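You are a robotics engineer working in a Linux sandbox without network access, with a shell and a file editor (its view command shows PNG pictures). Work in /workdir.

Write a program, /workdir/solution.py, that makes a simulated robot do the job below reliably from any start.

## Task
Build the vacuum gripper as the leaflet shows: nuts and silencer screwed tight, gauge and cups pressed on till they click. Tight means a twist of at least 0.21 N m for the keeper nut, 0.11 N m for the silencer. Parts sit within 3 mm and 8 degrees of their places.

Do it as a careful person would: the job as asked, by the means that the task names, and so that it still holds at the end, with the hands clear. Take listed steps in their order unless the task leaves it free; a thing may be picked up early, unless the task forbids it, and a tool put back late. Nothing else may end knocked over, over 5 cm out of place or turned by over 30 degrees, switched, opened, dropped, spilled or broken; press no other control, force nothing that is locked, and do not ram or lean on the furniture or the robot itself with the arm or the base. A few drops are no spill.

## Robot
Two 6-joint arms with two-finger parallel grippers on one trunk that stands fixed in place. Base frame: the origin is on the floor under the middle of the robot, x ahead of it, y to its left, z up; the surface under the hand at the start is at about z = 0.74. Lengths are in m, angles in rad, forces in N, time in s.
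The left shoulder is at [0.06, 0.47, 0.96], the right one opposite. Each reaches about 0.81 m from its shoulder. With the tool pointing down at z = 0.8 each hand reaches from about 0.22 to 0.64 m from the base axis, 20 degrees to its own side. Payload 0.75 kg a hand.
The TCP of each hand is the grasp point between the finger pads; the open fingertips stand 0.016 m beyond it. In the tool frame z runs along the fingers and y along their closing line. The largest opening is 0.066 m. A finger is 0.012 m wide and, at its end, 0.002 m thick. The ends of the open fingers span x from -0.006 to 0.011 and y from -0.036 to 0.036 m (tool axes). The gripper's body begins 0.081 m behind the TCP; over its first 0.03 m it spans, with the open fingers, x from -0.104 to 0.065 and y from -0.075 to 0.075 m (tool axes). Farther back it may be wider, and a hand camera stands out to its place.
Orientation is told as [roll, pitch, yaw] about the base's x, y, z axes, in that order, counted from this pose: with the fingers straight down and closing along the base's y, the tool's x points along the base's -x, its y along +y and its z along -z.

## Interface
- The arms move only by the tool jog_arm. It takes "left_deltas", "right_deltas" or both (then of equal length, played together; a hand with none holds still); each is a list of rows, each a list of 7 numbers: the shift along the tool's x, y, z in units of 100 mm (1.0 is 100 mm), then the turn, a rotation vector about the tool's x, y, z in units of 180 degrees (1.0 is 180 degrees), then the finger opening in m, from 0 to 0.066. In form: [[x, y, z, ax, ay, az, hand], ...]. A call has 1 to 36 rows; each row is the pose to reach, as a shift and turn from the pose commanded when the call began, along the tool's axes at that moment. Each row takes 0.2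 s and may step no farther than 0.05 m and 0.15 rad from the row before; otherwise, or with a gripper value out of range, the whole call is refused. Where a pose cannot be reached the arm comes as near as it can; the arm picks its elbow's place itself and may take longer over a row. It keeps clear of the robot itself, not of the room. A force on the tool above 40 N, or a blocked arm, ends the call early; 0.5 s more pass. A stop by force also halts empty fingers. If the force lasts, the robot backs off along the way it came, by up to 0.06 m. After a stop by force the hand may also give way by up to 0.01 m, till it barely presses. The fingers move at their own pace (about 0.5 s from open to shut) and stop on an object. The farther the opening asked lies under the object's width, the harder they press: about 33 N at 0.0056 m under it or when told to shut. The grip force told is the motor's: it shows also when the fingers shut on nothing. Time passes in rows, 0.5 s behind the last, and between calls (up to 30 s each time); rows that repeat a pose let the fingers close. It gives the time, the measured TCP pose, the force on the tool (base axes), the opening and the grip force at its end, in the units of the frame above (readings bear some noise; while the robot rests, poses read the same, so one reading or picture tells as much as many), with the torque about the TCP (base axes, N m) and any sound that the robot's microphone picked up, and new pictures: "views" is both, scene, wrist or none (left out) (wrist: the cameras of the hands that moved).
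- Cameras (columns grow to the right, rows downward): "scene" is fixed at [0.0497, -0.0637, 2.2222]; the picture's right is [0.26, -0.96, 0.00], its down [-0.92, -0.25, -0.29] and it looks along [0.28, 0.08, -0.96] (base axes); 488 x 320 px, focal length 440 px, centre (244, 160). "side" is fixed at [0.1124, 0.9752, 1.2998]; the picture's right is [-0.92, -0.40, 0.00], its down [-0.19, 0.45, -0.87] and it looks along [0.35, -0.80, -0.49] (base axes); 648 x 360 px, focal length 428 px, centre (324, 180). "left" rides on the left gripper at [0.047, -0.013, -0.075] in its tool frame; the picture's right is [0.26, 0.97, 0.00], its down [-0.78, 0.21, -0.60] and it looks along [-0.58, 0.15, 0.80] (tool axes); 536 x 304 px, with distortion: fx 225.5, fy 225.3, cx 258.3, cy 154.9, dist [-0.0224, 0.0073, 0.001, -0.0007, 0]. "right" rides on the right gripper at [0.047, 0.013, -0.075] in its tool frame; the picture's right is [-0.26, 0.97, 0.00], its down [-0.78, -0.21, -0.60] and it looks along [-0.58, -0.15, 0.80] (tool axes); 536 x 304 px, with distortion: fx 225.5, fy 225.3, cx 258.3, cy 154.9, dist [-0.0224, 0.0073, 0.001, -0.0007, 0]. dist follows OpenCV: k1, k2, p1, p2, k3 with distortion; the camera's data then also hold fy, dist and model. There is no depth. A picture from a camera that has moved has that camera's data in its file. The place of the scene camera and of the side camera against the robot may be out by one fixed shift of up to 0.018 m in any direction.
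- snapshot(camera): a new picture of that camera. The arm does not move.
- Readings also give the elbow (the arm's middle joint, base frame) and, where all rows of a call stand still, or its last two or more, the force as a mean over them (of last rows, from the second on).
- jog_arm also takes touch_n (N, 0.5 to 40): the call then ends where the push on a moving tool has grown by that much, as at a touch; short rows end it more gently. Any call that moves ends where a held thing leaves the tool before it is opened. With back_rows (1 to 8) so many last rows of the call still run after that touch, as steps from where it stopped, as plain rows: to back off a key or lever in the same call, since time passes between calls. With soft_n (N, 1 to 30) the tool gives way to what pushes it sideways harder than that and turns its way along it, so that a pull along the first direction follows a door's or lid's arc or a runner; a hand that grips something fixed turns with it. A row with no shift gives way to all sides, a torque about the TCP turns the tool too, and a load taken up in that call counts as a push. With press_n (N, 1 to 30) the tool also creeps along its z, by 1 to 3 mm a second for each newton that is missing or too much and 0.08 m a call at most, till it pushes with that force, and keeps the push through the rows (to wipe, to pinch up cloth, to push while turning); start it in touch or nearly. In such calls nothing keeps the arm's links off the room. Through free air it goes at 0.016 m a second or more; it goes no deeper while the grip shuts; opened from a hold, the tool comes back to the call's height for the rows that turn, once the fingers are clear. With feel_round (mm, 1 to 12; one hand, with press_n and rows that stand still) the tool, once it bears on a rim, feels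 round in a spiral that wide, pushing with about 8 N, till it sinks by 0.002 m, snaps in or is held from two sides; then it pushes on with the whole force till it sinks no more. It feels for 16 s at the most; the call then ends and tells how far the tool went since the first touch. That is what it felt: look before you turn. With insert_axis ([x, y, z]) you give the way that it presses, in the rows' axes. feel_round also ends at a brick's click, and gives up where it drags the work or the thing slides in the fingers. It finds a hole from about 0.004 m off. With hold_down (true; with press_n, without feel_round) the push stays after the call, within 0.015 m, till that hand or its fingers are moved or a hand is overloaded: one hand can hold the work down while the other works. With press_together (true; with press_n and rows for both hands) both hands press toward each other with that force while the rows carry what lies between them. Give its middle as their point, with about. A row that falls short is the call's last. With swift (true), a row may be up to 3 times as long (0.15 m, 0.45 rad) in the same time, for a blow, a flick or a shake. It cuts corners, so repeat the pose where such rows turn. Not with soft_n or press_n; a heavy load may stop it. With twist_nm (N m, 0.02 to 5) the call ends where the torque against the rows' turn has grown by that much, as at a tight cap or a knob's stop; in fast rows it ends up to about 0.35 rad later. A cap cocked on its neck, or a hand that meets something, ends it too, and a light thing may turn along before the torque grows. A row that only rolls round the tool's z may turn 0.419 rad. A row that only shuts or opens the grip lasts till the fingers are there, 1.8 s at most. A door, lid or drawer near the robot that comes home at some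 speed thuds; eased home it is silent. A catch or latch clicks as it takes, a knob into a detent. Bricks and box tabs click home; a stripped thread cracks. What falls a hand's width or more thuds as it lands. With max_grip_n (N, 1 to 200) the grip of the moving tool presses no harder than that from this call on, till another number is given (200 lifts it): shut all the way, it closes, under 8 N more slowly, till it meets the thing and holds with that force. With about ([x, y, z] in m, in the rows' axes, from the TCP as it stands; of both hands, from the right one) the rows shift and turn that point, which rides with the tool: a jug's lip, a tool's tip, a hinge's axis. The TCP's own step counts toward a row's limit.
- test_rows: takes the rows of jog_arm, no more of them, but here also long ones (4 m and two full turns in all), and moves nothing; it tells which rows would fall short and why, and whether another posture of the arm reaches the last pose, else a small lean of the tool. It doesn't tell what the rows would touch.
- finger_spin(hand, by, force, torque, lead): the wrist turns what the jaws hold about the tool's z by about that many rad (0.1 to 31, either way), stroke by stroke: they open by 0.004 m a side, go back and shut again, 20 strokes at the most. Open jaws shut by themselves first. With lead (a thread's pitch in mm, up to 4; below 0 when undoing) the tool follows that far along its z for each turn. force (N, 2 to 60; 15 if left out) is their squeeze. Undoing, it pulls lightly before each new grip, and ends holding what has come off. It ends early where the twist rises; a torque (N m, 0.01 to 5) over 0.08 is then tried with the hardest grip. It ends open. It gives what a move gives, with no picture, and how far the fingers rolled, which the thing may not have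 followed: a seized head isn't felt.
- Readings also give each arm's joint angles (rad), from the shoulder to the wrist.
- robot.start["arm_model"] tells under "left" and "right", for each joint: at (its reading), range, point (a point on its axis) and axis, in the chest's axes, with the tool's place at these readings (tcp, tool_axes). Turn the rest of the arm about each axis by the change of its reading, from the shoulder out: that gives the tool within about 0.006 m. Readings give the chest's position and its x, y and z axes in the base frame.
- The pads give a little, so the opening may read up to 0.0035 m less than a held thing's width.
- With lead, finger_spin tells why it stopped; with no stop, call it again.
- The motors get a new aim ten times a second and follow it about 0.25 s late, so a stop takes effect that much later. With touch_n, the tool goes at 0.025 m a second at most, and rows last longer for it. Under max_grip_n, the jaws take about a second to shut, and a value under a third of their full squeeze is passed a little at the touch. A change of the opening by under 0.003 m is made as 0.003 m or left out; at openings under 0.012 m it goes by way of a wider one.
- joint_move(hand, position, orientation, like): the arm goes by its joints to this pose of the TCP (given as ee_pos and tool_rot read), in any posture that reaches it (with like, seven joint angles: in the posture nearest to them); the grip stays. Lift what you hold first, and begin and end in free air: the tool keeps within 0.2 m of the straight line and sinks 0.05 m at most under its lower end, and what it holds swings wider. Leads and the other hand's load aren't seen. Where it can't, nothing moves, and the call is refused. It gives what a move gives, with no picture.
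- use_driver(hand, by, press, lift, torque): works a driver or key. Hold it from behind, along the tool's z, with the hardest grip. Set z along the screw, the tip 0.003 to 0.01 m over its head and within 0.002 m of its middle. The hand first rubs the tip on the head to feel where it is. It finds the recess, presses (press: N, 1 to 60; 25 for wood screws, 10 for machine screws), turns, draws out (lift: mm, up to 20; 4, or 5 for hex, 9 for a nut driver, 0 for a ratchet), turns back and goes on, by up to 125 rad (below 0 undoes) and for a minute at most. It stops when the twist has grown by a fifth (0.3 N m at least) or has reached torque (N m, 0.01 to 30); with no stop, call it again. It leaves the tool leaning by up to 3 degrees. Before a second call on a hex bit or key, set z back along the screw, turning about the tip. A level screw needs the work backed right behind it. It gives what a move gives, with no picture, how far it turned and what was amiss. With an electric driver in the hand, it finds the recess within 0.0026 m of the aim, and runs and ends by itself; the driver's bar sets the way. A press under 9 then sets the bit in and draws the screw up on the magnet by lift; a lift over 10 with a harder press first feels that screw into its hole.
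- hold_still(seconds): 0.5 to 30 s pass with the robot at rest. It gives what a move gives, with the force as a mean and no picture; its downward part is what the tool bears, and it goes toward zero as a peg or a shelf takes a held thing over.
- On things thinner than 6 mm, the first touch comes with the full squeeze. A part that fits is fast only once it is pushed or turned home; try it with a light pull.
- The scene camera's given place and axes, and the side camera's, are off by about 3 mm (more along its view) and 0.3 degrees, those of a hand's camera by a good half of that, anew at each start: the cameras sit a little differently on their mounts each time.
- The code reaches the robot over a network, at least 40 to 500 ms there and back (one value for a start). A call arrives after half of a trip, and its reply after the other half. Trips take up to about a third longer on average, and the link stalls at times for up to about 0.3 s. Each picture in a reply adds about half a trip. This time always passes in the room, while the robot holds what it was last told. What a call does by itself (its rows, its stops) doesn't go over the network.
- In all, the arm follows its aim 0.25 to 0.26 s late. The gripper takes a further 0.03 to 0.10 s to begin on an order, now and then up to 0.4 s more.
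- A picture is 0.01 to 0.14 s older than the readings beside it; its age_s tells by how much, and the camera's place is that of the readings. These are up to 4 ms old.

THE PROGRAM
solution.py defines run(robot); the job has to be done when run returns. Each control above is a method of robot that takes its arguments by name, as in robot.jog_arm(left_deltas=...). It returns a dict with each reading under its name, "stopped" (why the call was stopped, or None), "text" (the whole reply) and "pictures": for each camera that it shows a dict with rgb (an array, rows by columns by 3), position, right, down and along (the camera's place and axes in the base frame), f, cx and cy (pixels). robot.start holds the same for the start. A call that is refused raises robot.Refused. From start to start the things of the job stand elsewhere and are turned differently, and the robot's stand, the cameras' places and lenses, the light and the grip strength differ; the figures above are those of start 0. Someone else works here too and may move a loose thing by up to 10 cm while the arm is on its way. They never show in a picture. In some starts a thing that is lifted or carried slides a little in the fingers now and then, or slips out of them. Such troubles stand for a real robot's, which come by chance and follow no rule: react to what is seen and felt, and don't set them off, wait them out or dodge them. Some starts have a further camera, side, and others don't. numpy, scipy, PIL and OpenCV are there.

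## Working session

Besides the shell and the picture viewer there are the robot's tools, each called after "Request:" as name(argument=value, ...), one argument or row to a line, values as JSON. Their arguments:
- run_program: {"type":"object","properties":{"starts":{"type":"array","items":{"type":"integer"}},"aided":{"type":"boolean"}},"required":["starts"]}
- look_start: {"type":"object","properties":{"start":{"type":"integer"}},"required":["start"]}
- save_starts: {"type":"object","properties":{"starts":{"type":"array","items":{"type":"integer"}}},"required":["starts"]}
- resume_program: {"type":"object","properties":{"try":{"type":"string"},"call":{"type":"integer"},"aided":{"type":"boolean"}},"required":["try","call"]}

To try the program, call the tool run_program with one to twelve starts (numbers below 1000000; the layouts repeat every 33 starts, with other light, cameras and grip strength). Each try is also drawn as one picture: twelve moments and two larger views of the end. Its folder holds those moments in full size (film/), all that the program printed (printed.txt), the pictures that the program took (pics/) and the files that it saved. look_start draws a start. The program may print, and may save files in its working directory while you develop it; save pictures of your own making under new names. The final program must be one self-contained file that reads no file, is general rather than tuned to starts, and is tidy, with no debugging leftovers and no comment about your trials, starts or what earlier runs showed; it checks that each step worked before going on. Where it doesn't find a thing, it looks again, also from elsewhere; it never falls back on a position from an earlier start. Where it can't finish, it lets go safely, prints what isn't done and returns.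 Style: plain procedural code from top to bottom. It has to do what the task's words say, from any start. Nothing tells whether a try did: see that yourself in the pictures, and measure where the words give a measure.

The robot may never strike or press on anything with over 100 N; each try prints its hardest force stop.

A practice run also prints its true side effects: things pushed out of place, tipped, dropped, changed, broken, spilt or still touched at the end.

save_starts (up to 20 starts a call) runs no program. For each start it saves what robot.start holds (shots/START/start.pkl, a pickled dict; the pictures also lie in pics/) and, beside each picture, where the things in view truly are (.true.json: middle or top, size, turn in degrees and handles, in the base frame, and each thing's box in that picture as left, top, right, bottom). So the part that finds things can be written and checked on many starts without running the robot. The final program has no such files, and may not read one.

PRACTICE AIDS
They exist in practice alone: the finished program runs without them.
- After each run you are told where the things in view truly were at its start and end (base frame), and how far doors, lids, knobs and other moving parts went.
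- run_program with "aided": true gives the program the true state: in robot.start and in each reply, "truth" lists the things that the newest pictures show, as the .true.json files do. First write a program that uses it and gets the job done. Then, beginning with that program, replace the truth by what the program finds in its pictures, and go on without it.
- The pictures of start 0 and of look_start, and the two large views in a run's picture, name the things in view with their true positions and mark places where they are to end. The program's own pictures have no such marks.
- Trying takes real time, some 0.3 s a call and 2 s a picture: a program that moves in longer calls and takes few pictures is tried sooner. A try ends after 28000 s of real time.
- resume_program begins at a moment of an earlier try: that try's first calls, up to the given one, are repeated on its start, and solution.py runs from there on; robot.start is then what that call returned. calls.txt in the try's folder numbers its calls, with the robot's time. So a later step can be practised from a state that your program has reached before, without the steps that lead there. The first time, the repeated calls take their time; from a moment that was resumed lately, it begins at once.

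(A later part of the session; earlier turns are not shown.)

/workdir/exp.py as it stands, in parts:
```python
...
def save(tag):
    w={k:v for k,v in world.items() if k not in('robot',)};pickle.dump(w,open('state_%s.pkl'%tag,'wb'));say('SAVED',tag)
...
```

```bash
cd /workdir && cat src/e_calibrate.py src/g_survey.py
```

```text
# ------------------------------- the hands' cameras, and the arms' true places

ARM_DOUBT = np.array([0.02, 0.01, 0.015, 0.055, 0.022, 0.02] + [0.0017] * 3 + [0.0035] * 3)
DOUBT = np.concatenate([[0.012, 0.012, 0.001, 0.005], ARM_DOUBT, ARM_DOUBT])


def spread_about(centre, pivot, shift, angle):
    """Six ways in which a body at centre may be off: by shifts, and by turns about pivot."""
    spread = np.diag([shift] * 3 + [angle] * 3).astype(float)
    spread[:3, 3:] = np.cross(np.eye(3) * angle, centre - pivot).T
    return spread


def spread_in(R, shifts, turns):
    """Ways in which a body may be off along and about the axes R."""
    spread = np.zeros((6, 6))
    spread[:3, :3], spread[3:, 3:] = R * shifts, R * turns
    return spread[:, np.concatenate([shifts, turns]) > 0]


def square_root(covariance):
    values, vectors = np.linalg.eigh(covariance)
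    return vectors * np.sqrt(np.maximum(values, 1e-14))


def look(arm):
    """A picture of the hand's camera with the fingers masked, and the camera's true pose."""
    view = take_picture(arm["name"])
    for side in (-1, 1):
        for points in (BLADE, KNUCKLE):
            mask_hull(view, apply(inverse(arm["mount"]), (points + [0, arm["opening"] / 2, 0]) * [1, side, 1]), 3)
    view.update(T=hand_pose(arm) @ arm["mount"], q=arm["q"].copy(), arm=arm)
    return view


def expectation(arm, q, body):
    """A body's pose in the hand's camera, and how it moves with the arm's twelve errors."""
    tool, axes, points = chain(arm, q + arm["offsets"])
    camera = tool @ arm["mount"]
    back, centre = camera[:3, :3].T, body[:3, 3]
    shifts = np.vstack([np.cross(axes, centre - points), tool[:3, :3].T, np.cross(tool[:3, :3].T, centre - camera[:3, 3])])
    turns = np.vstack([axes, np.zeros((3, 3)), tool[:3, :3].T])
    J = np.zeros((6, len(DOUBT)))
    J[:, arm["slot"]] = -np.vstack([back @ shifts.T, back @ turns.T])
    return inverse(camera) @ body, J, back


def plate_expectation(arm, q):
    T, J, back = expectation(arm, q, world["plate"])
    J[:3, :3], J[3:, 3] = back, back[:, 2]
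    return T, J, spread_about(T[:3, 3], np.zeros(3), 0.0004, 0.0016)


def calibrate():
    """Solves for the plate's place, the joints' offsets and the cameras' mounts from all sightings of the plate."""
    for _ in range(3):
        H, g = np.diag(DOUBT ** -2.0), -world["errors"] / DOUBT ** 2
        for arm, q, found in world["sightings"]:
            T, J, noise = plate_expectation(arm, q)
            miss = np.concatenate([found["T"][:3, 3] - T[:3, 3], turn_vector(found["T"][:3, :3] @ T[:3, :3].T)])
            W = found["information"] @ np.linalg.inv(np.eye(6) + noise @ noise.T @ found["information"])
            if found.setdefault("rounds", 0) > 1:
                W = W / (1 + miss @ W @ miss / 20)
            found["rounds"] += 1
            H, g = H + J.T @ W @ J, g + J.T @ W @ miss
        world["errors"] = errors = world["errors"] + np.linalg.solve(H, g)
        world["plate"] = shifted(world["plate guess"] @ pose(np.zeros(3), about_z(errors[3])), errors[:3])
        for arm in world["arms"]:
            own = errors[arm["slot"]]
            arm["offsets"], arm["mount"] = own[:6], nudged(arm["given mount"], own[6:], arm["given mount"][:3, 3])
    world["doubt"] = np.linalg.inv(H)


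def sight_plate(view, others=(), tries=2):
    """Fits the plate with what is built on it to a hand's picture, and learns from it; None where it is not seen."""
    arm = view["arm"]
    T, J, noise = plate_expectation(arm, view["q"])
    spread = square_root(2 * J @ world["doubt"] @ J.T + 2 * noise @ noise.T)
    found = fit(view, world["built"], T, spread, others, tries)
    seen = found and found["match"] > 0.5 and found["count"] > 20 and found["surprise"] < 25
    if not seen and arm.get("learnt"):
        say("  plate", fs(found))  # dev
        more = spread_in(view["T"][:3, :3].T, [0.004, 0.004, 0.002], [0.01, 0.01, 0.025])
        found = fit(view, world["built"], T, square_root(spread @ spread.T + more @ more.T), others, 4)
        seen = found and found["match"] > 0.55 and found["count"] > 40
    if not seen:
        return None
    world["sightings"].append((arm, view["q"], found))
    calibrate()
    view["T"] = world["plate"] @ inverse(found["T"])
    return found
# ------------------------------------------------------------ finding the parts

def find_table(view):
    """Notes the outline of the table's top, which may go on in the shade of the robot's stand."""
    grid = level_grid([0.5, 0.0], 0.9)
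    blue = cv2.morphologyEx(np.uint8(from_above(view, SHADE["table"], grid) > 0.6), cv2.MORPH_OPEN, np.ones((5, 5)))
    _, labels, stats, _ = cv2.connectedComponentsWithStats(cv2.dilate(blue, np.ones((7, 7))))
    top = grid[(labels == 1 + np.argmax(stats[1:, cv2.CC_STAT_AREA])) & (blue > 0)]
    top = np.vstack([top, top[top[:, 0] < 0.215] * [0, 1, 1] + [0.17, 0, 0]])
    world["table"] = cv2.approxPolyDP(cv2.convexHull(np.float32(top[:, :2])), 0.004, True)[:, 0].astype(float)


def find_plate(view):
    """The plate's pose as the scene camera has it, or None. Its ends are told apart by the brass: a nipple at one, a ring at the other."""
    back, fits = inverse(view["T"]), []
    spread = spread_in(back[:3, :3], [0.005, 0.005, 0.008], [0, 0, 0.05])
    circle = 0.0115 * np.array([about_z(a)[:, 0] for a in np.arange(12) * math.pi / 6])
    for _, T in seek(view, MANIFOLD, [0.45, 0.0], 0.5, 3)[:2]:
        for half_turn in (0, math.pi):
            found = fit(view, PLATE, back @ pose([*T[:2, 3], PLATE_TOP], T[:3, :3] @ about_z(half_turn)), spread, (), 4)
            if found and found["match"] > 0.3:
                T = view["T"] @ found["T"]
                ends = [sample(view["rgb"], pixels(view, apply(found["T"], size * circle + [0, y, 0.006]))).mean(0) @ [1, 0, -1]
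                        for y in (0.118, -0.118) for size in (0.25, 1)]
                fits.append((found["count"] * (1 + 0.3 * np.sign(np.dot(ends, [1, -1, -1, 1]))), T))
    return max(fits, key=lambda f: f[0])[1] if fits else None


def find_furniture(view):
    """Notes the robot's stand, the leaflet, which leans back from its front edge, and the rail."""
    world["furniture"], world["covers"] = [block(pose(np.zeros(3)), 0.173, 0.6, 0, 0.885)], []
    grid = level_grid([0.5, 0.0], 0.8) + 0.012 * UP
    things = np.uint8((from_above(view, SHADE["any"], grid) > 0.6) & (inset(grid) > 0.01))
    things = cv2.morphologyEx(cv2.medianBlur(things, 5), cv2.MORPH_OPEN, np.ones((31, 21)))
    count, labels, stats, _ = cv2.connectedComponentsWithStats(things)
    if count > 1:
        sheet = grid[labels == 1 + np.argmax(stats[1:, cv2.CC_STAT_AREA])]
        edge = np.array([sheet[sheet[:, 1] == y][0] for y in np.unique(sheet[:, 1])])
        lines = [(about_z(a), x) for a in np.arange(-0.7, 0.7, 0.01) for x in (edge @ about_z(a))[::5, 0]]
        R, x = max(lines, key=lambda line: np.exp(-((edge @ line[0][:, 0] - line[1]) / 0.004) ** 2).sum())
        along = (edge @ R)[abs(edge @ R[:, 0] - x) < 0.008, 1]
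        front, half = pose(R @ [x, (along.min() + along.max()) / 2, TABLE], R), np.ptp(along) / 2 + 0.002
        world["furniture"] += [block(front @ at_mm(96 + 13 * k, 0), 0.1, half + 0.006, 0, TABLE + 0.0225 * (k + 1)) for k in range(14)]
        world["covers"].append((apply(front, [(x, y, z) for y in (-half, half) for x, z in ((-0.002, 0), (0.155, 0.27), (0.25, 0))]), SHADE))
    cover_furniture(view)
    for score, T in seek(view, RAIL, [0.45, 0.0], 0.75, 3)[:1]:
        if score > 0.3:
            world["furniture"].append(block(T, 0.023, 0.103, 0, TABLE + 0.022))
            world["covers"].append((apply(T, RAIL["corners"] * [1.15, 1.03, 1]), ["grey", "white"]))


def loose_parts(kind):
    held = [arm["held"] for arm in world["arms"]]
    return [part for part in world["parts"] if part["kind"] is kind and not part["built"] and all(part is not other for other in held)]


def middle_of(part):
    return apply(part["T"], part["kind"]["height"] / 2 * UP)


def noted(record, kind, T):
    """How often a place near T is noted for this kind."""
    return sum(other is kind and np.linalg.norm(T[:2, 3] - point[:2]) < 0.025 for other, point in world[record])


def give_up_place(part):
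    """Takes note that a part is not where it was thought to be."""
    say("GONE", part["kind"]["name"], mm(middle_of(part), 0))  # dev
    world["empty"].append((part["kind"], middle_of(part)))
    part.update(hint=middle_of(part), T=None, seen=False)


def cover_furniture(view):
    for points, materials in world["covers"]:
        cover(view, points, materials)
    for y in (118, -118):
        cover(view, apply(world["plate"] @ at_mm(0, y), box_corners(13, 13, 0, 10)), ["bronze", "orange"])


def survey_scene(view):
    """Finds the loose parts in the scene camera's picture, but keeps what a hand's camera saw where the picture bears it out."""
    cover(view, apply(shifted(world["plate"], (TABLE - PLATE_TOP) * UP), MANIFOLD["corners"]), ["grey", "white", "black", "any"])
    find_furniture(view)
    cover_furniture(view)
    for part in world["parts"]:
        if part["T"] is None or part["built"]:
            continue
        if floor_under(middle_of(part)) > TABLE:
            part["seen"] = False
        elif not part["seen"] or colour_fit(view, part["kind"], part["T"], 0.005)[0] < 0.2:
            part.update(hint=middle_of(part), T=None, seen=False)
    for part in world["parts"]:
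        if part["T"] is not None:
            cover(view, apply(part["T"], part["kind"]["corners"]))
    for kind in KINDS.values():
        for least in (0.45, 0.25) if sum(other is kind for other, _ in world["empty"]) < 2 else (0.75,):
            survey_kind(view, kind, least)


def survey_kind(view, kind, least):
    """Gives the lost parts of a kind the places where the scene camera's picture shows their colours with at least this score."""
    lost = [part for part in loose_parts(kind) if part["T"] is None]
    for _, T in seek(view, kind, [0.45, 0.0], 0.75, len(lost) + 4) if lost else ():
        score, T = colour_fit(view, kind, T)
        near = min(np.linalg.norm(T[:2, 3] - arm["shoulder"][:2]) for arm in world["arms"]) < 0.8
        if lost and score > least and near and not noted("empty", kind, T) and (kind["name"] in world["handled"] or floor_under(T[:3, 3]) == TABLE):
            if not kind["round"]:
                spread = spread_in(view["T"][:3, :3].T, [0.004, 0.004, 0], [0, 0, 0.08])
                found = fit(view, kind["model"], inverse(view["T"]) @ T, spread)
                T = view["T"] @ found["T"] if found else T
            say("scene", kind["name"], "%.2f" % score, mm(T[:3, 3], 0), "%.1f" % T[2, 2])  # dev
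            lost.sort(key=lambda part: -np.linalg.norm(part.get("hint", UP)[:2] - T[:2, 3]))
            lost[-1]["score"] = score  # dev
            lost.pop().update(T=T, seen=False)
            cover(view, apply(T, kind["corners"]))


def loose_bodies(view, skip=None):
    """The loose parts near the camera, which may hide things from it."""
    near = [part for part in world["parts"] if part["T"] is not None and not part["built"] and part is not skip
            and np.linalg.norm((part["T"] - view["T"])[:3, 3]) < 0.25]
    return [(shape, inverse(view["T"]) @ part["T"] @ local) for part in near for shape, local in part["kind"]["model"]]


def sight_part(view, part, guesses, doubt):
    """Fits a loose part to a hand's picture near each guess of its pose; gives the best fit, with its pose under 'place', or None."""
    kind, back, fits = part["kind"], inverse(view["T"]), []
    for T in guesses:
        on_plate = floor_under(T[:3, 3]) > TABLE
        yaw = 0 if kind["round"] and abs(T[2, 2]) > 0.95 else (40 if kind["round"] else 10) * doubt
        spread = spread_in(back[:3, :3], [doubt, doubt, 0.004 if on_plate else 0.0015], [0.025 if on_plate else 0.004] * 2 + [yaw])
        fixed = [(shape, back @ world["plate"] @ local) for shape, local in world["built"]]
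        found = fit(view, kind["model"], back @ T, spread, fixed + loose_bodies(view, part), 4)
        if found:
            place = view["T"] @ found["T"]
            fits.append(dict(found, place=place, colour=colour_fit(view, kind, place)[0]))
    found = max(fits, key=lambda f: f["match"] + 0.5 * f["colour"] - 0.005 * f["surprise"], default=None)
    say("  part", kind["name"], fs(found), found and "c%.2f" % found["colour"], found and "up%.2f" % found["place"][2, 2])  # dev
    show(view, [(kind["model"], found["T"])] if found else [], "part")  # dev
    least = 0.45 if found and upright(found["place"]) else 0.52
    return found if found and found["match"] > least and found["count"] > 12 and found["match"] + 0.5 * found["colour"] > 0.6 else None


def recognise(view, part, centre, radius):
    """Looks for a part around centre in a hand's picture, however it lies, and notes its pose; gives whether it was found."""
    kind = part["kind"]
    others = [other for other in world["parts"] if other is not part and other["T"] is not None]
    clash = lambda T, other: np.linalg.norm((apply(T, kind["height"] / 2 * UP) - middle_of(other))[:2]) < 0.3 * (kind["width"] + other["kind"]["width"]) + 0.003
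    cover_furniture(view)
    guesses = [T for T in [part["T"]] if T is not None] + [T for score, T in seek(view, kind, centre, radius, 5) if score > 0.12][:20]
    for x, y in dict(STEPS)[kind["name"]]:
        seat = world["plate"] @ at_mm(x, y, kind["seat"])
        if np.linalg.norm(seat[:2, 3] - centre[:2]) < radius:
            guesses = [shifted(seat, height * UP) for height in np.arange(0, kind["entry"] + 0.002, 0.009)] + guesses
    guesses = [T for T in guesses if not any(clash(T, other) for other in others if other["kind"] is kind or other["seen"] > other["built"])]
    found = sight_part(view, part, [T for T in guesses if noted("felt wrong", kind, T) < 2][:12], 0.007)
    if found:
        part.update(T=found["place"], seen=True)
        for other in others:
            if not other["built"] and not other["seen"] and clash(part["T"], other):
                other["T"] = None
    return bool(found)


def look_at(point, distance, twist):
    """A picture of point from a hand's camera, from the side that twist asks for; None where no arm gets there."""
    skin, rows, options = hand_skin(OPEN), blocks(), []
    for arm in world["arms"]:
        for heading in np.linspace(-1.2, 1.2, 7):
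            for lean in (-0.3, -0.1, 0.1, 0.3, 0.5):
                R = hand_axes(bearing(arm, point) + heading, lean)
                T = pose(point - R @ apply(arm["mount"], distance * UP), R)
                if strain(arm, T) < math.inf and clearance(T, skin, rows) > 0.015:
                    options.append((strain(arm, T) + abs(heading - twist) + 2 * (lean + 0.2) ** 2 + 0.5 * parked(arm), arm, T))
    if not options:
        return None
    _, arm, T = min(options, key=lambda option: option[0])
    make_way(arm)
    arm["grip"] = OPEN
    travel(arm, solve(arm, T))
    view = look(arm)
    if floor_under(point) > TABLE:
        sight_plate(view, loose_bodies(view))
    return view


def inspect(part):
    """Looks closely at where a part is thought to be, from several sides if need be."""
    point = middle_of(part)
    for distance, twist in ((0.17, 0.0), (0.2, 1.2), (0.2, -1.2)):
        view = look_at(point, distance, twist)
        if view and recognise(view, part, point, 0.04):
            return
    give_up_place(part)


def sweep(kind):
    """Looks for the lost parts of a kind with the hands' cameras: where they last were, and then all over the table."""
    places = [np.array([x, y, TABLE]) for y in np.arange(-0.45, 0.6, 0.18) for x in (0.3, 0.47, 0.64)]
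    lost = [part for part in loose_parts(kind) if part["T"] is None]
    stops = [(np.array([*part["hint"][:2], floor_under(part["hint"])]), twist) for part in lost if "hint" in part for twist in (0.0, 1.0, -1.0)]
    near = stops[0][0] if stops else world["plate"][:3, 3]
    stops += [(place, 0.0) for place in sorted(places, key=lambda place: np.linalg.norm(place - near)) if inset(place) > 0]
    for point, twist in stops:
        view = look_at(point, 0.24, twist) if lost else None
        while view and lost and recognise(view, lost[-1], point, 0.14):
            lost.pop()


def survey(kind):
    """Looks over the table with the arms out of the way, and makes sure of the parts of this kind."""
    make_way()
    view = take_picture("scene")
    view["T"] = shifted(view["T"], world["shift"])
    survey_scene(view)
    sweep(kind)
```

```bash
cd /workdir && cat src/b_shapes.py
```

```text
# ------------------------------------------------- shapes of the parts, in mm

def turned_shape(profile, marks=(), contrast=0):
    """A round body from its (height, radius) profile. Its outline shows as edges, and so do the circles marks,
    given as (height, radius, contrast); contrast is 1 where it is brighter outside, -1 where darker, 0 for either."""
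    corners = np.array(profile, float).reshape(-1, 2) / 1000
    marks = {(z / 1000, r / 1000): sign for z, r, sign in marks}
    shape = {"square": False, "slices": np.zeros((0, 3)), "lines": [], "rings": [], "walls": []}
    if len(corners):
        z, r = corners.T
        heights = np.unique(np.concatenate([z, np.arange(z[0], z[-1], 0.001)]))
        radii = np.maximum(np.interp(heights - 1e-7, z, r), np.interp(heights + 1e-7, z, r))
        shape["slices"] = np.column_stack([heights, radii, radii])
        sides = np.diff(np.vstack([(z[0], 0), corners, (z[-1], 0)]), axis=0)
        normals = unit(sides * [1, -1])
        for corner, below, above in zip(map(tuple, corners), normals, normals[1:]):
            if corner in marks or below[0] * above[1] > below[1] * above[0]:
                shape["rings"].append((*corner, marks.get(corner, contrast), below, above, corner in marks))
                marks.pop(corner, None)
        shape["walls"] = [(*a, *b, contrast) for a, b in zip(corners, corners[1:]) if b[0] - a[0] > 0.0035]
    shape["rings"] += [(*corner, sign, (0, 1), (0, 1), True) for corner, sign in marks.items()]
    return shape


def box_shape(half_x, half_y, low, high, contrast=None):
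    """A box whose top outline shows as edges, unless contrast is None."""
    x, y, z = half_x / 1000, half_y / 1000, high / 1000
    heights = np.linspace(low, high, 6) / 1000
    lines = [((s * x, -y, z), (s * x, y, z), (s, 0, 0), contrast) for s in (-1, 1)]
    lines += [((-x, s * y, z), (x, s * y, z), (0, s, 0), contrast) for s in (-1, 1)]
    return {"square": True, "slices": np.array([(h, x, y) for h in heights]), "rings": [], "walls": [],
            "lines": [] if contrast is None else lines}


def at_mm(x, y, z=0.0):
    return pose(np.array([x, y, z]) / 1000)


BLADE = np.array([(8, 0, 18), (-3, 0, 18), (8, 3, 18), (-3, 3, 18), (23, 2, -40), (24, 20, -40),
                  (-18, 0, -40), (-25, 0, -75), (24, 2, -66), (24, 30, -60), (-25, 30, -75)]) / 1000
KNUCKLE = np.array([(x, y, z) for y in (4, 42) for x, z in ((25, -47), (31, -52), (34, -60), (31, -70), (0, -75), (10, -50))]) / 1000

PLATE_TOP = 0.787
PORT = turned_shape([], [(0, 7.9, 1)])
STUD = turned_shape([(0, 4), (20, 4), (21, 3)], [(0, 4, -1), (21, 3, 0)], -1)
RING = turned_shape([(0, 12.5), (5.5, 12.5)], [(5.5, 12.5, -1), (5.5, 9.6, 1)])
NIPPLE = turned_shape([(9.5, 4.9), (12.5, 4.9)], [(12.5, 4.9, -1)], -1)
PORTS = [(x, y) for x in (40, -40) for y in (70, -70)]
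STUDS = [(40, 0), (-40, 0)]
PLATE = ([(box_shape(61.8, 144.9, -30, 0, 0), np.eye(4)), (RING, at_mm(0, -118)), (NIPPLE, at_mm(0, 118))]
         + [(STUD, at_mm(x, y)) for x, y in STUDS] + [(PORT, at_mm(x, y)) for x, y in PORTS])
HOLE = np.array([0.0, 0.07, 0.0])
BAR = ([(box_shape(18, 90, 0, 10, 0), np.eye(4)), (turned_shape([], [(10, 4.65, 0)]), np.eye(4))]
       + [(turned_shape([], [(10, 12.3, 0)]), at_mm(0, y)) for y in (70, -70)])

# Each material's colours against the table's, as logarithms (red over green, blue over green, brightness), and their spreads.
MATERIALS = {
    "table": [(0, 0, -0.15, 0.03, 0.03, 0.35)],
    "grey": [(0.15, -0.11, -0.15, 0.05, 0.05, 0.35)],
    "white": [(0.23, -0.22, 0.45, 0.05, 0.05, 0.22)],
    "black": [(0.2, -0.15, -1.05, 0.08, 0.08, 0.22), (0.02, 0, -1.3, 0.08, 0.06, 0.2), (0.11, -0.075, -0.7, 0.05, 0.04, 0.17)],
    "blue": [(-0.38, 0.3, -0.8, 0.12, 0.09, 0.3)],
    "bronze": [(0.5, -0.62, -0.28, 0.08, 0.14, 0.2), (0.36, -0.45, -0.65, 0.09, 0.14, 0.25)],
    "orange": [(0.82, -0.82, -0.15, 0.1, 0.14, 0.3), (0.64, -0.5, 0.08, 0.08, 0.08, 0.15)],
    "green": [(-0.45, -0.58, -0.2, 0.17, 0.17, 0.4)],
    "red": [(0.75, -0.14, -0.75, 0.22, 0.1, 0.4)],
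}
SHADE = {name: number for number, name in enumerate([*MATERIALS, "any"])}


def box_corners(half_x, half_y, low, high):
    return np.array([(x, y, z) for x in (-half_x, half_x) for y in (-half_y, half_y) for z in (low, high)]) / 1000


def flat_kind(name, model, corners, points, material):
    """A thing known by the colour of its level top at these points."""
    paint = np.array([(*np.array(point) / 1000, 0, 0, 1, SHADE[material]) for point in points])
    return {"name": name, "model": model, "corners": corners, "paint": paint, "round": False, "even": False,
            "rests": [pose(np.zeros(3), about_z(a)) for a in np.radians(np.arange(0, 180, 7.5))]}


def round_kind(name, profile, marks, bands):
    """A turned part. bands give its colours as (height, radius, height, radius, material); it rests on any wide face of its hull."""
    ring = [about_z(a) for a in np.radians(np.arange(0, 360, 30))]
    paint = []
    for z0, r0, z1, r1, material in bands:
        n = max(1, round(math.hypot(z1 - z0, r1 - r0) / 6))
        for z, r in np.linspace((z0, r0), (z1, r1), 2 * n + 1)[1::2]:
            paint += [(*R @ (r, 0, z) / 1000, *R @ (z1 - z0, 0, r0 - r1) * r / n, SHADE[material]) for R in ring]
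    corners = np.array([R @ (r, 0, z) / 1000 for z, r in profile for R in ring])
    height = profile[-1][0]
    even = profile == [(round(height - z, 1), r) for z, r in profile[::-1]]
    hull = cv2.convexHull(np.float32([(side * r, z) for z, r in profile for side in (1, -1)]))[:, 0]
    rests = [np.eye(4)]
    for dr, dz in np.roll(hull, -1, 0) - hull:
        if math.hypot(dr, dz) > 12 and (dz > 0 or (dz == 0 and dr < 0 and not even)):
            tilt = about_y(math.atan2(dz, dr))
            rest = pose(-tilt[:, 2] * [height / 2000, 0, 0] - UP * (corners @ tilt[2]).min(), tilt)
            rests += [pose(np.zeros(3), about_z(a)) @ rest for a in np.radians(np.arange(0, (180 if even else 360) if dz else 1, 20))]
    return {"name": name, "model": [(turned_shape(profile, marks), np.eye(4))], "corners": corners, "paint": np.array(paint),
            "round": True, "even": even, "rests": rests}


def part_kind(kind, count, steps, hold, width, seat, entry, joint):
    """steps: (half length, radius, top) of the upright blocks that enclose it; hold: the height at which it is gripped;
    seat: the height of its foot over the plate when it is home; entry: how far above that it first meets its mate."""
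    return dict(kind, count=count, steps=np.array(steps) / 1000, height=steps[-1][2] / 1000, hold=hold / 1000, width=width / 1000,
                seat=seat, entry=entry / 1000, joint=joint)


MANIFOLD = flat_kind("manifold", PLATE, np.vstack([box_corners(79, 165, 0, 10), box_corners(62, 145, 47, 47)]),
                     [(x, y, 20) for x in (-70, -25, 25, 70) for y in (-155, -100, -35, 35, 100, 155)], "any")
RAIL = flat_kind("rail", [], box_corners(20, 100, 0, 22), [(x, y, 22) for x in (-13, 13) for y in range(-95, 96, 19)], "grey")
KINDS = {kind["name"]: kind for kind in (
    part_kind(flat_kind("bar", BAR, box_corners(18, 90, 0, 10),
                        [(x, y, 10) for x in (-14, 14) for y in (-86, -50, -30, -10, 10, 30, 50, 86)], "orange"),
              2, [(75, 21, 10)], 10, 36, 4, 36, "loose"),
    part_kind(round_kind("cup", [(0, 10.4), (10, 10.4), (18.4, 23), (22.6, 23), (26, 17), (35, 24), (36, 24)], [(36, 24, 0)],
                         [(18.4, 23, 22.6, 23, "red"), (26, 17, 35, 24, "red"), (36, 24, 36, 6, "red")]),
              4, [(0, 24, 36)], 28, 47, 40, 10, "snap"),
    part_kind(round_kind("cartridge", [(0, 7.9), (1.2, 9), (30.8, 9), (32, 7.9)], [(32, 7.9, 0)],
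                         [(0, 0, 0, 8, "green"), (1, 9, 31, 9, "green"), (32, 8, 32, 0, "green")]),
              1, [(0, 9, 32)], 31, 18, -14, 19.5, "tight"),
    part_kind(round_kind("nut", [(0, 8.5), (7.4, 8.5), (7.4, 14.5), (21, 14.5)], [(21, 14.5, 0), (21, 4.2, 1)],
                         [(7.4, 9, 7.4, 14.5, "black"), (7.4, 14.5, 21, 14.5, "black"), (21, 14.5, 21, 0, "black")]),
              2, [(0, 15, 21)], 17, 29, 13.5, 7.5, "thread"),
    part_kind(round_kind("gauge", [(0, 11), (12.7, 11), (12.7, 19), (25.6, 19), (27.5, 17.2)], [(27.5, 17.2, -1)],
                         [(12.7, 12, 12.7, 19, "blue"), (12.7, 19, 25.6, 19, "blue"), (27.5, 16, 27.5, 3, "white")]),
              1, [(0, 19, 27.5)], 21, 37.5, 3, 10, "snap"),
    part_kind(round_kind("silencer", [(0, 16.8), (19.5, 16.8), (19.5, 16.5), (35.4, 16.5), (37.5, 14.4)], [],
                         [(0, 12, 0, 16.8, "grey"), (0, 16.8, 35.4, 16.5, "grey"), (37.5, 15, 37.5, 0, "white")]),
              1, [(0, 17, 37.5)], 28, 33, 0.5, 21, "thread"),
    part_kind(round_kind("filter", [(0, 6), (1, 7), (29, 7), (30, 6)], [(30, 6, 0)],
                         [(0, 0, 0, 6, "bronze"), (1, 7, 29, 7, "bronze"), (30, 6, 30, 0, "bronze")]),
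              4, [(0, 7, 30)], 29, 14, -14, 14, "tight"),
    part_kind(round_kind("stem", [(0, 15), (3, 15), (3, 11), (38.5, 11), (40, 9.5), (40, 5), (49, 5), (50, 3.8)],
                         [(3, 15, 0), (38.5, 11, 0), (50, 3.8, 0)],
                         [(0, 8, 0, 15, "grey"), (3, 15, 3, 11, "grey"), (3, 11, 38.5, 11, "grey"), (40, 11, 40, 0, "grey")]),
              4, [(0, 15, 3), (0, 11, 40), (0, 6, 50)], 30, 22, 0, 17, "loose"))}
STEPS = [("cartridge", [(0, -118)]), ("filter", PORTS), ("stem", PORTS), ("bar", STUDS), ("nut", STUDS),
         ("gauge", [(0, 118)]), ("silencer", [(0, -118)]), ("cup", PORTS)]
```

```bash
cd /workdir && for d in runs/026_start170 runs/027_start179 runs/027_start181 runs/027_start207; do echo == $d; grep -nE "scene (gauge|silencer)|part (gauge|silencer)|closed|PLAN (gauge|silencer)|TROUBLE|BUILT (nut|gauge|sil)" $d/notes.txt | awk '/BUILT nut/{c++} c>=2 || /scene/' | cut -c1-130 | head -22; done
```

```text
== runs/026_start170
10:  10/14 #4 scene gauge 0.91 [270 426 740] 1.0
11:  10/15 #4 scene silencer 0.98 [401 268 740] 1.0
38:  63/82 #24 scene gauge 0.91 [287 430 740] 1.0
39:  63/83 #24 scene silencer 0.98 [417 271 740] 1.0
126: 181/266 #104 scene gauge 0.91 [287 430 740] 1.0
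127: 181/266 #104 scene silencer 0.98 [417 272 740] 1.0
354: 467/801 #324 scene gauge 0.91 [287 430 740] 1.0
355: 467/801 #324 scene silencer 0.99 [417 272 740] 1.0
467: 644/1102 #433 scene gauge 0.91 [287 430 740] 1.0
468: 644/1102 #433 scene silencer 0.99 [417 271 740] 1.0
537: 757/1315 #501 scene gauge 0.91 [287 430 740] 1.0
538: 757/1315 #501 scene silencer 0.99 [417 271 740] 1.0
697:1273/3546 #686 scene gauge 0.90 [415 273 740] 1.0
698:1273/3546 #686 scene silencer 0.66 [350 -621 757] 0.0
709:1298/3578 #695 scene gauge 0.91 [287 430 740] 1.0
710:1298/3578 #695 scene silencer 0.98 [417 271 740] 1.0
730:1343/3652 #718 scene gauge 0.91 [287 430 740] 1.0
731:1343/3652 #718 scene silencer 0.98 [417 271 740] 1.0
738:1365/3686 #725 scene gauge 0.91 [287 430 740] 1.0
739:1365/3686 #725 scene silencer 0.98 [417 271 740] 1.0
758:1412/3801 #748 BUILT nut [-40 0]
762:1420/3809 #751 scene gauge 0.91 [287 430 740] 1.0
== runs/027_start179
10:   9/11 #4 scene gauge 0.87 [369 237 740] 1.0
11:   9/11 #4 scene silencer 0.96 [373 324 740] 1.0
38:  58/67 #24 scene gauge 0.87 [374 236 740] 1.0
39:  58/68 #24 scene silencer 0.98 [379 323 740] 1.0
111: 139/196 #84 scene gauge 0.87 [374 236 740] 1.0
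112: 139/196 #84 scene silencer 0.97 [379 323 740] 1.0
353: 412/619 #319 scene gauge 0.87 [373 237 740] 1.0
354: 412/619 #319 scene silencer 0.97 [379 323 740] 1.0
505: 616/955 #468 scene gauge 0.87 [373 237 740] 1.0
506: 616/955 #468 scene silencer 0.97 [379 323 740] 1.0
584: 723/1223 #544 scene gauge 0.87 [373 237 740] 1.0
585: 723/1223 #544 scene silencer 0.97 [379 323 740] 1.0
737:1192/3107 #728 BUILT nut [-40 0]
742:1200/3113 #731 scene gauge 0.87 [374 236 740] 1.0
743:1200/3114 #731 scene silencer 0.98 [379 323 740] 1.0
744:1200/3114 #731 PLAN gauge [0 118] left True 0.32 lean 5 from [374 236 740] to [494 114 789]
745:1207/3119 #733   part gauge m0.53 n81 s1 c0.74 up1.00
747:1210/3122 #735   part gauge m0.61 n112 s3 c0.79 up1.00
749:1212/3125 #737   part gauge m0.61 n125 s2 c0.75 up1.00
751:1214/3128 #739   part gauge m0.63 n125 s0 c0.76 up1.00
753:1216/3131 #740 closed 31.9
755:1216/3131 #740 TROUBLE the fingers did not close on the gauge
== runs/027_start181
10:  10/14 #4 scene gauge 0.88 [717 369 740] 1.0
11:  10/14 #4 scene silencer 0.88 [534 584 740] 1.0
38:  61/72 #24 scene gauge 0.88 [729 372 740] 1.0
39:  61/72 #24 scene silencer 0.89 [545 589 740] 1.0
62:  83/101 #29 scene gauge 0.88 [729 372 740] 1.0
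63:  83/101 #29 scene silencer 0.88 [545 589 740] 1.0
133: 158/217 #85 scene gauge 0.88 [729 372 740] 1.0
134: 158/217 #85 scene silencer 0.88 [545 589 740] 1.0
368: 442/644 #315 scene gauge 0.88 [729 372 740] 1.0
369: 442/644 #315 scene silencer 0.89 [545 589 740] 1.0
502: 609/930 #437 scene gauge 0.88 [729 372 740] 1.0
503: 609/930 #437 scene silencer 0.87 [546 589 740] 1.0
589: 762/1262 #528 scene gauge 0.88 [729 372 740] 1.0
590: 762/1262 #528 scene silencer 0.88 [545 589 740] 1.0
651: 876/1621 #590 scene gauge 0.88 [729 372 740] 1.0
652: 876/1621 #590 scene silencer 0.87 [546 589 740] 1.0
664: 900/1647 #597 scene gauge 0.88 [729 372 740] 1.0
665: 900/1647 #597 scene silencer 0.88 [545 589 740] 1.0
676: 924/1671 #604 scene gauge 0.88 [729 372 740] 1.0
677: 924/1672 #604 scene silencer 0.86 [546 589 740] 1.0
701:1018/1788 #639 scene gauge 0.88 [729 372 740] 1.0
702:1018/1788 #639 scene silencer 0.88 [545 589 740] 1.0
== runs/027_start207
10:  10/12 #4 scene gauge 0.91 [287 411 740] 1.0
11:  10/13 #4 scene silencer 0.91 [455 691 740] 1.0
38:  61/72 #24 scene gauge 0.91 [286 408 740] 1.0
39:  61/72 #24 scene silencer 0.91 [454 687 740] 1.0
118: 152/212 #92 scene gauge 0.91 [286 408 740] 1.0
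119: 152/212 #92 scene silencer 0.90 [454 687 740] 1.0
334: 423/613 #305 scene gauge 0.91 [286 408 740] 1.0
335: 423/614 #305 scene silencer 0.91 [454 687 740] 1.0
459: 596/886 #423 scene gauge 0.91 [286 408 740] 1.0
460: 596/886 #423 scene silencer 0.90 [454 687 740] 1.0
539: 742/1176 #506 scene gauge 0.91 [286 408 740] 1.0
540: 742/1176 #506 scene silencer 0.91 [454 687 740] 1.0
711:1247/2734 #698 BUILT nut [-40 0]
716:1254/2741 #701 scene gauge 0.91 [286 408 740] 1.0
717:1254/2742 #701 scene silencer 0.90 [454 687 740] 1.0
718:1254/2742 #701 PLAN gauge [0 118] left True 0.5 lean 0 from [286 408 740] to [485 324 789]
719:1259/2749 #703   part gauge m0.56 n83 s1 c0.78 up1.00
721:1262/2753 #705   part gauge m0.59 n104 s3 c0.75 up1.00
723:1265/2757 #707   part gauge m0.65 n130 s3 c0.81 up1.00
725:1267/2761 #709   part gauge m0.61 n122 s3 c0.81 up1.00
727:1269/2765 #711   part gauge m0.65 n129 s2 c0.82 up1.00
729:1272/2768 #712 closed 32.0
```

```bash
cd /workdir && cat src/ca_colour.py; echo; for k in gauge silencer; do echo $k; cat runs/02[67]_*/notes.txt | grep "part $k" | grep -oE "m[0-9.]+ .*c-?[0-9.]+" | awk '{m=substr($1,2); c=substr($NF,2); printf "%.1f %.1f\n", m, c}' | sort | uniq -c | awk '{printf "%s:(%s,%s) ", $1,$2,$3}'; echo; done
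```

```text
# ---------------------------------------------------- telling things by colour

def shades(view):
    """For each material, how likely each pixel shows it; grey takes in white, and any is all but the table."""
    if "shades" not in view:
        colours = view["rgb"][view["free"] > 0][::5]
        blue = colours[(colours[:, 2] > 1.3 * colours[:, 0] + 3) & (colours[:, 2] > colours[:, 1]) & (colours[:, 1] > colours[:, 0])]
        tables = world.setdefault("table colours", {})
        if len(blue) > 0.15 * len(colours) or view["name"] not in tables:
            tables[view["name"]] = np.median(blue if len(blue) else colours, 0)
        logs = np.log((cv2.GaussianBlur(view["rgb"], (0, 0), 0.5).clip(0) + 8) / (tables[view["name"]] + 8))
        features = logs[..., [0, 2, 1]] - logs[..., 1:2] * np.float32([1, 1, 0])
        maps = np.array([sum(np.exp(-0.5 * (((features - tint[:3]) / tint[3:]) ** 2).sum(2)) / tint[3:].prod() for tint in np.float32(tints))
                         for tints in MATERIALS.values()])
        maps /= maps.sum(0) + 1
        maps[SHADE["grey"]] += maps[SHADE["white"]]
        view["shades"] = np.concatenate([maps, 1 - maps[:1]]) * view["free"]
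    return view["shades"]


def cover(view, points, materials=SHADE):
    """Takes these materials out of account where the picture shows a known body with these corners."""
    points = apply(inverse(view["T"]), points)
    if points[:, 2].max() > 0.02:
        mask, hull = np.zeros(view["free"].shape, np.uint8), cv2.convexHull(np.rint(pixels(view, points)).astype(np.int32))
        cv2.fillConvexPoly(mask, hull, 1)
        cv2.polylines(mask, [hull], True, 1, 3)
        for material in materials:
            shades(view)[SHADE[material]][mask > 0] = 0


def shade_at(view, material, uv):
    h, w = view["free"].shape
    return shades(view)[material, np.rint(uv[..., 1]).clip(0, h - 1).astype(int), np.rint(uv[..., 0]).clip(0, w - 1).astype(int)]


def colour_fit(view, kind, T, reach=0.0):
    """The best place within reach of T for a thing by the colours on it and around it, as (score, pose)."""
    B, paint = inverse(view["T"]) @ T, kind["paint"]
    points = apply(B, paint[:, :3])
    weight = np.maximum(0, -(paint[:, 3:6] @ B[:3, :3].T * unit(points)).sum(1))
    points, materials, weight = points[weight > 0], paint[weight > 0, 6].astype(int), weight[weight > 0]
    hull = cv2.convexHull(pixels(view, apply(B, kind["corners"])).astype(np.float32))[:, 0]
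    sides = np.roll(hull, -1, 0) - hull
    around = hull + sides / 2 + 1.7 * unit(sides[:, ::-1] * [1, -1])
    around = np.vstack([around - sides / 3, around, around + sides / 3])
    lengths = np.tile(np.linalg.norm(sides, axis=1), 3)
    steps = np.linspace(-reach, reach, 9 if reach else 1)
    shifts = np.array([(x, y, 0) for x in steps for y in steps])
    centre = points.mean(0) if len(points) else B[:3, 3]
    moves = (pixels(view, centre + shifts @ view["T"][:3, :3]) - pixels(view, centre))[:, None]
    inside = shade_at(view, materials, pixels(view, points) + moves) @ weight / (weight.sum() + 1e-9)
    outside = shade_at(view, int(paint[-1, 6]), around + moves) @ lengths / (lengths.sum() + 1e-9)
    score = inside - 0.6 * outside
    best = np.argmax(score - 2 * np.linalg.norm(shifts, axis=1))
    return score[best], shifted(T, shifts[best])


def floor_under(points):
    """The height of the table or the plate under each point."""
    if "plate" not in world:
        return np.full(points.shape[:-1], TABLE)
    local = abs(apply(inverse(world["plate"]), points))
    return np.where((local[..., 0] < 0.062) & (local[..., 1] < 0.145), world["plate"][2, 3], TABLE)


def inset(points):
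    """How far each point lies inside the table's outline."""
    corners = world["table"]
    inward = unit((np.roll(corners, -1, 0) - corners)[:, ::-1] * [-1, 1])
    return (points[..., :2] @ inward.T - (corners * inward).sum(1)).min(-1)


def level_grid(centre, radius):
    steps = np.arange(-radius, radius, 0.003)
    x, y = np.meshgrid(centre[0] + steps, centre[1] + steps)
    return np.stack([x, y, np.full(x.shape, TABLE)], -1)


def from_above(view, material, points):
    return shade_at(view, material, pixels(view, apply(inverse(view["T"]), points)))


def seek(view, kind, centre, radius, count):
    """Likely poses of a thing around centre, best first, as (score, pose): at up to count places, the best few for each."""
    grid = level_grid(centre, radius)
    grid[..., 2] = floor_under(grid)
    size, height = np.linalg.norm(kind["corners"][:, :2], axis=1).max(), kind["corners"][:, 2].max()
    materials = set(kind["paint"][:, 6].astype(int))
    seen = np.max([from_above(view, material, grid + 0.7 * height * UP) for material in materials], 0) * (inset(grid) > 0.008)
    blur = (0.6 if kind["round"] else 0.4) * size / 0.003
    blob = cv2.GaussianBlur(seen, (0, 0), blur) - 0.7 * cv2.GaussianBlur(seen, (0, 0), 2.5 * blur)
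    peaks = (blob == cv2.dilate(blob, np.ones((5, 5)))) & (blob > 0.04)
    poses = []
    for point in grid[peaks][np.argsort(-blob[peaks])[:count]]:
        fits = sorted((colour_fit(view, kind, shifted(rest, point), 0.006 + 0.2 * size) for rest in kind["rests"]), key=lambda f: -f[0])
        standing = [f for f in fits[3:] if abs(f[1][2, 2]) > 0.99 and kind["round"]]
        poses += [colour_fit(view, kind, T, 0.002 + 0.03 * size) for _, T in fits[:3] + standing]
    return sorted(poses, key=lambda f: -f[0] - 0.2 * upright(f[1]))

gauge
1:(0.3,0.2) 1:(0.3,0.5) 1:(0.4,0.1) 1:(0.4,0.5) 1:(0.4,0.6) 1:(0.5,0.5) 6:(0.5,0.6) 1:(0.5,0.7) 1:(0.5,0.9) 1:(0.6,0.0) 3:(0.6,0.1) 30:(0.6,0.2) 26:(0.6,0.3) 2:(0.6,0.4) 11:(0.6,0.6) 11:(0.6,0.8) 1:(0.7,0.1) 1:(0.7,0.3) 8:(0.7,0.4) 3:(0.7,0.5) 4:(0.7,0.6) 2:(0.7,0.8) 6:(0.7,1.0) 1:(0.8,-0.1) 1:(0.8,0.3) 1:(0.8,0.4) 2:(0.8,0.8) 20:(0.8,0.9) 31:(0.8,1.0) 1:(0.9,0.6) 2:(0.9,0.8) 9:(0.9,0.9) 7:(0.9,1.0) 
silencer
2:(0.2,0.0) 1:(0.3,0.1) 1:(0.3,0.3) 1:(0.4,0.0) 1:(0.4,0.1) 1:(0.5,0.6) 1:(0.6,0.0) 2:(0.6,1.0) 1:(0.7,0.3) 4:(0.7,0.6) 19:(0.7,0.7) 5:(0.7,0.8) 7:(0.7,0.9) 50:(0.7,1.0) 1:(0.8,0.3) 3:(0.8,0.5) 6:(0.8,0.6) 34:(0.8,0.7) 61:(0.8,0.8) 67:(0.8,0.9) 29:(0.8,1.0) 2:(0.9,0.5) 2:(0.9,0.6) 2:(0.9,0.7) 6:(0.9,0.8) 7:(0.9,0.9) 
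```

```bash
cd /workdir && ls runs/027_start179 | head; ls runs/027_start179/*.jpg 2>/dev/null | sed -n 1,3p; ls runs/027_start179 | grep -E "^07[3-6]" | head -20; sed -n 755,790p runs/027_start179/notes.txt | cut -c1-140 | grep -v "scene [bcfns][aui][rplte]" | head -24
```

```text
0027_part.jpg
0029_part.jpg
0031_part.jpg
0036_offer.jpg
0038_offer.jpg
0040_offer.jpg
0042_offer.jpg
0044_offer.jpg
0046_offer.jpg
0048_offer.jpg
runs/027_start179/0027_part.jpg
runs/027_start179/0029_part.jpg
runs/027_start179/0031_part.jpg
0733_part.jpg
0735_part.jpg
0737_part.jpg
0739_part.jpg
0746_part.jpg
0748_part.jpg
0750_part.jpg
0752_part.jpg
0757_offer.jpg
0759_offer.jpg
0761_offer.jpg
0763_offer.jpg
1216/3131 #740 TROUBLE the fingers did not close on the gauge
1224/3138 #744 scene gauge 0.86 [378 324 740] 1.0
1224/3138 #744 PLAN gauge [0 118] left True 0.41 lean 5 from [378 324 740] to [494 114 789]
1229/3144 #746   part gauge m0.71 n112 s0 c0.98 up1.00
1229/3144 #746 approach gauge miss [0.6 -0.9 -46.7] turn 4.0 off [-0.8 -0 0.4]
1232/3148 #748   part gauge m0.76 n142 s0 c0.98 up1.00
1232/3148 #748 approach gauge miss [-1 0.7 -18.6] turn 7.0 off [-0.2 0 0.1]
1234/3150 #750   part gauge m0.79 n153 s0 c0.96 up1.00
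1234/3150 #750 approach gauge miss [0.9 1.9 -0.4] turn 9.0 off [-0.1 0.2 0.1]
1236/3154 #752   part gauge m0.79 n153 s0 c0.96 up1.00
1236/3154 #752 approach gauge miss [0.5 -0.1 0.4] turn 9.0 off [0.3 0.3 0.2]
1239/3156 #753 closed 36.5
1240/3159 #755   held m0.90 n107 s1 | m0.91 n109 s0 |  [-0.7 0.3 0.4][1 -2 -0]
1244/3166 #757   held m0.90 n109 s0 | m0.90 n109 s0 |  [0.2 -0 -0.4][1 0 -0]
1244/3166 #757 offer m0.80 n269 s2 miss [-1.1 -0.2 -28.5] turn [0 -3 0] 
1246/3170 #759   held m0.88 n105 s0 | m0.88 n105 s0 |  [0.1 -0.1 -0][1 0 -0]
1246/3170 #759 offer m0.77 n268 s2 miss [-0 -0.3 -17.8] turn [0 -4 0] 
1248/3174 #761   held m0.90 n108 s0 | m0.91 n108 s0 |  [-0 -0 0][1 0 -0]
1248/3175 #761 offer m0.79 n265 s3 miss [0.5 -0.5 -12.7] turn [-1 -6 0] 
1250/3180 #763   held m0.90 n108 s0 | m0.90 n108 s0 |  [0.1 -0 0][1 0 -0]
1250/3180 #763 offer m0.78 n264 s7 miss [0.1 0.2 -14.1] turn [-3 -11 0] 
1253/3183 #764 entered 7.0 10.6 F [2.0, -1.0, 2.0] M [0.16, 0.12, 0.01] op 36.5 
1254/3188 #765 entered 7.0 3.5 F [2.0, -1.0, 3.0] M [0.17, 0.16, 0.01] op 36.5 
1254/3194 #766 press 3.0 h 3.3 d [0.4 -0.4 0][-1 -2 -5] F [-8.0, 6.0, 5.0] M [-0.17, -0.22, 0.03] op 36.5 
```

```bash
cd /workdir && python -c "
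from PIL import Image
ims=[Image.open('runs/027_start179/%s'%n) for n in ('0733_part.jpg','0746_part.jpg')]+[Image.open('runs/027_start207/%s'%n) for n in ('0703_part.jpg',)]
import glob
print([i.size for i in ims])
w,h=ims[0].size
W=Image.new('RGB',(w*2,h*2))
for k,i in enumerate(ims): W.paste(i,((k%2)*w,(k//2)*h))
W.thumbnail((1300,1300)); W.save('v/a.png')"
```

```text
[(1072, 608), (1072, 608), (1072, 608)]
```

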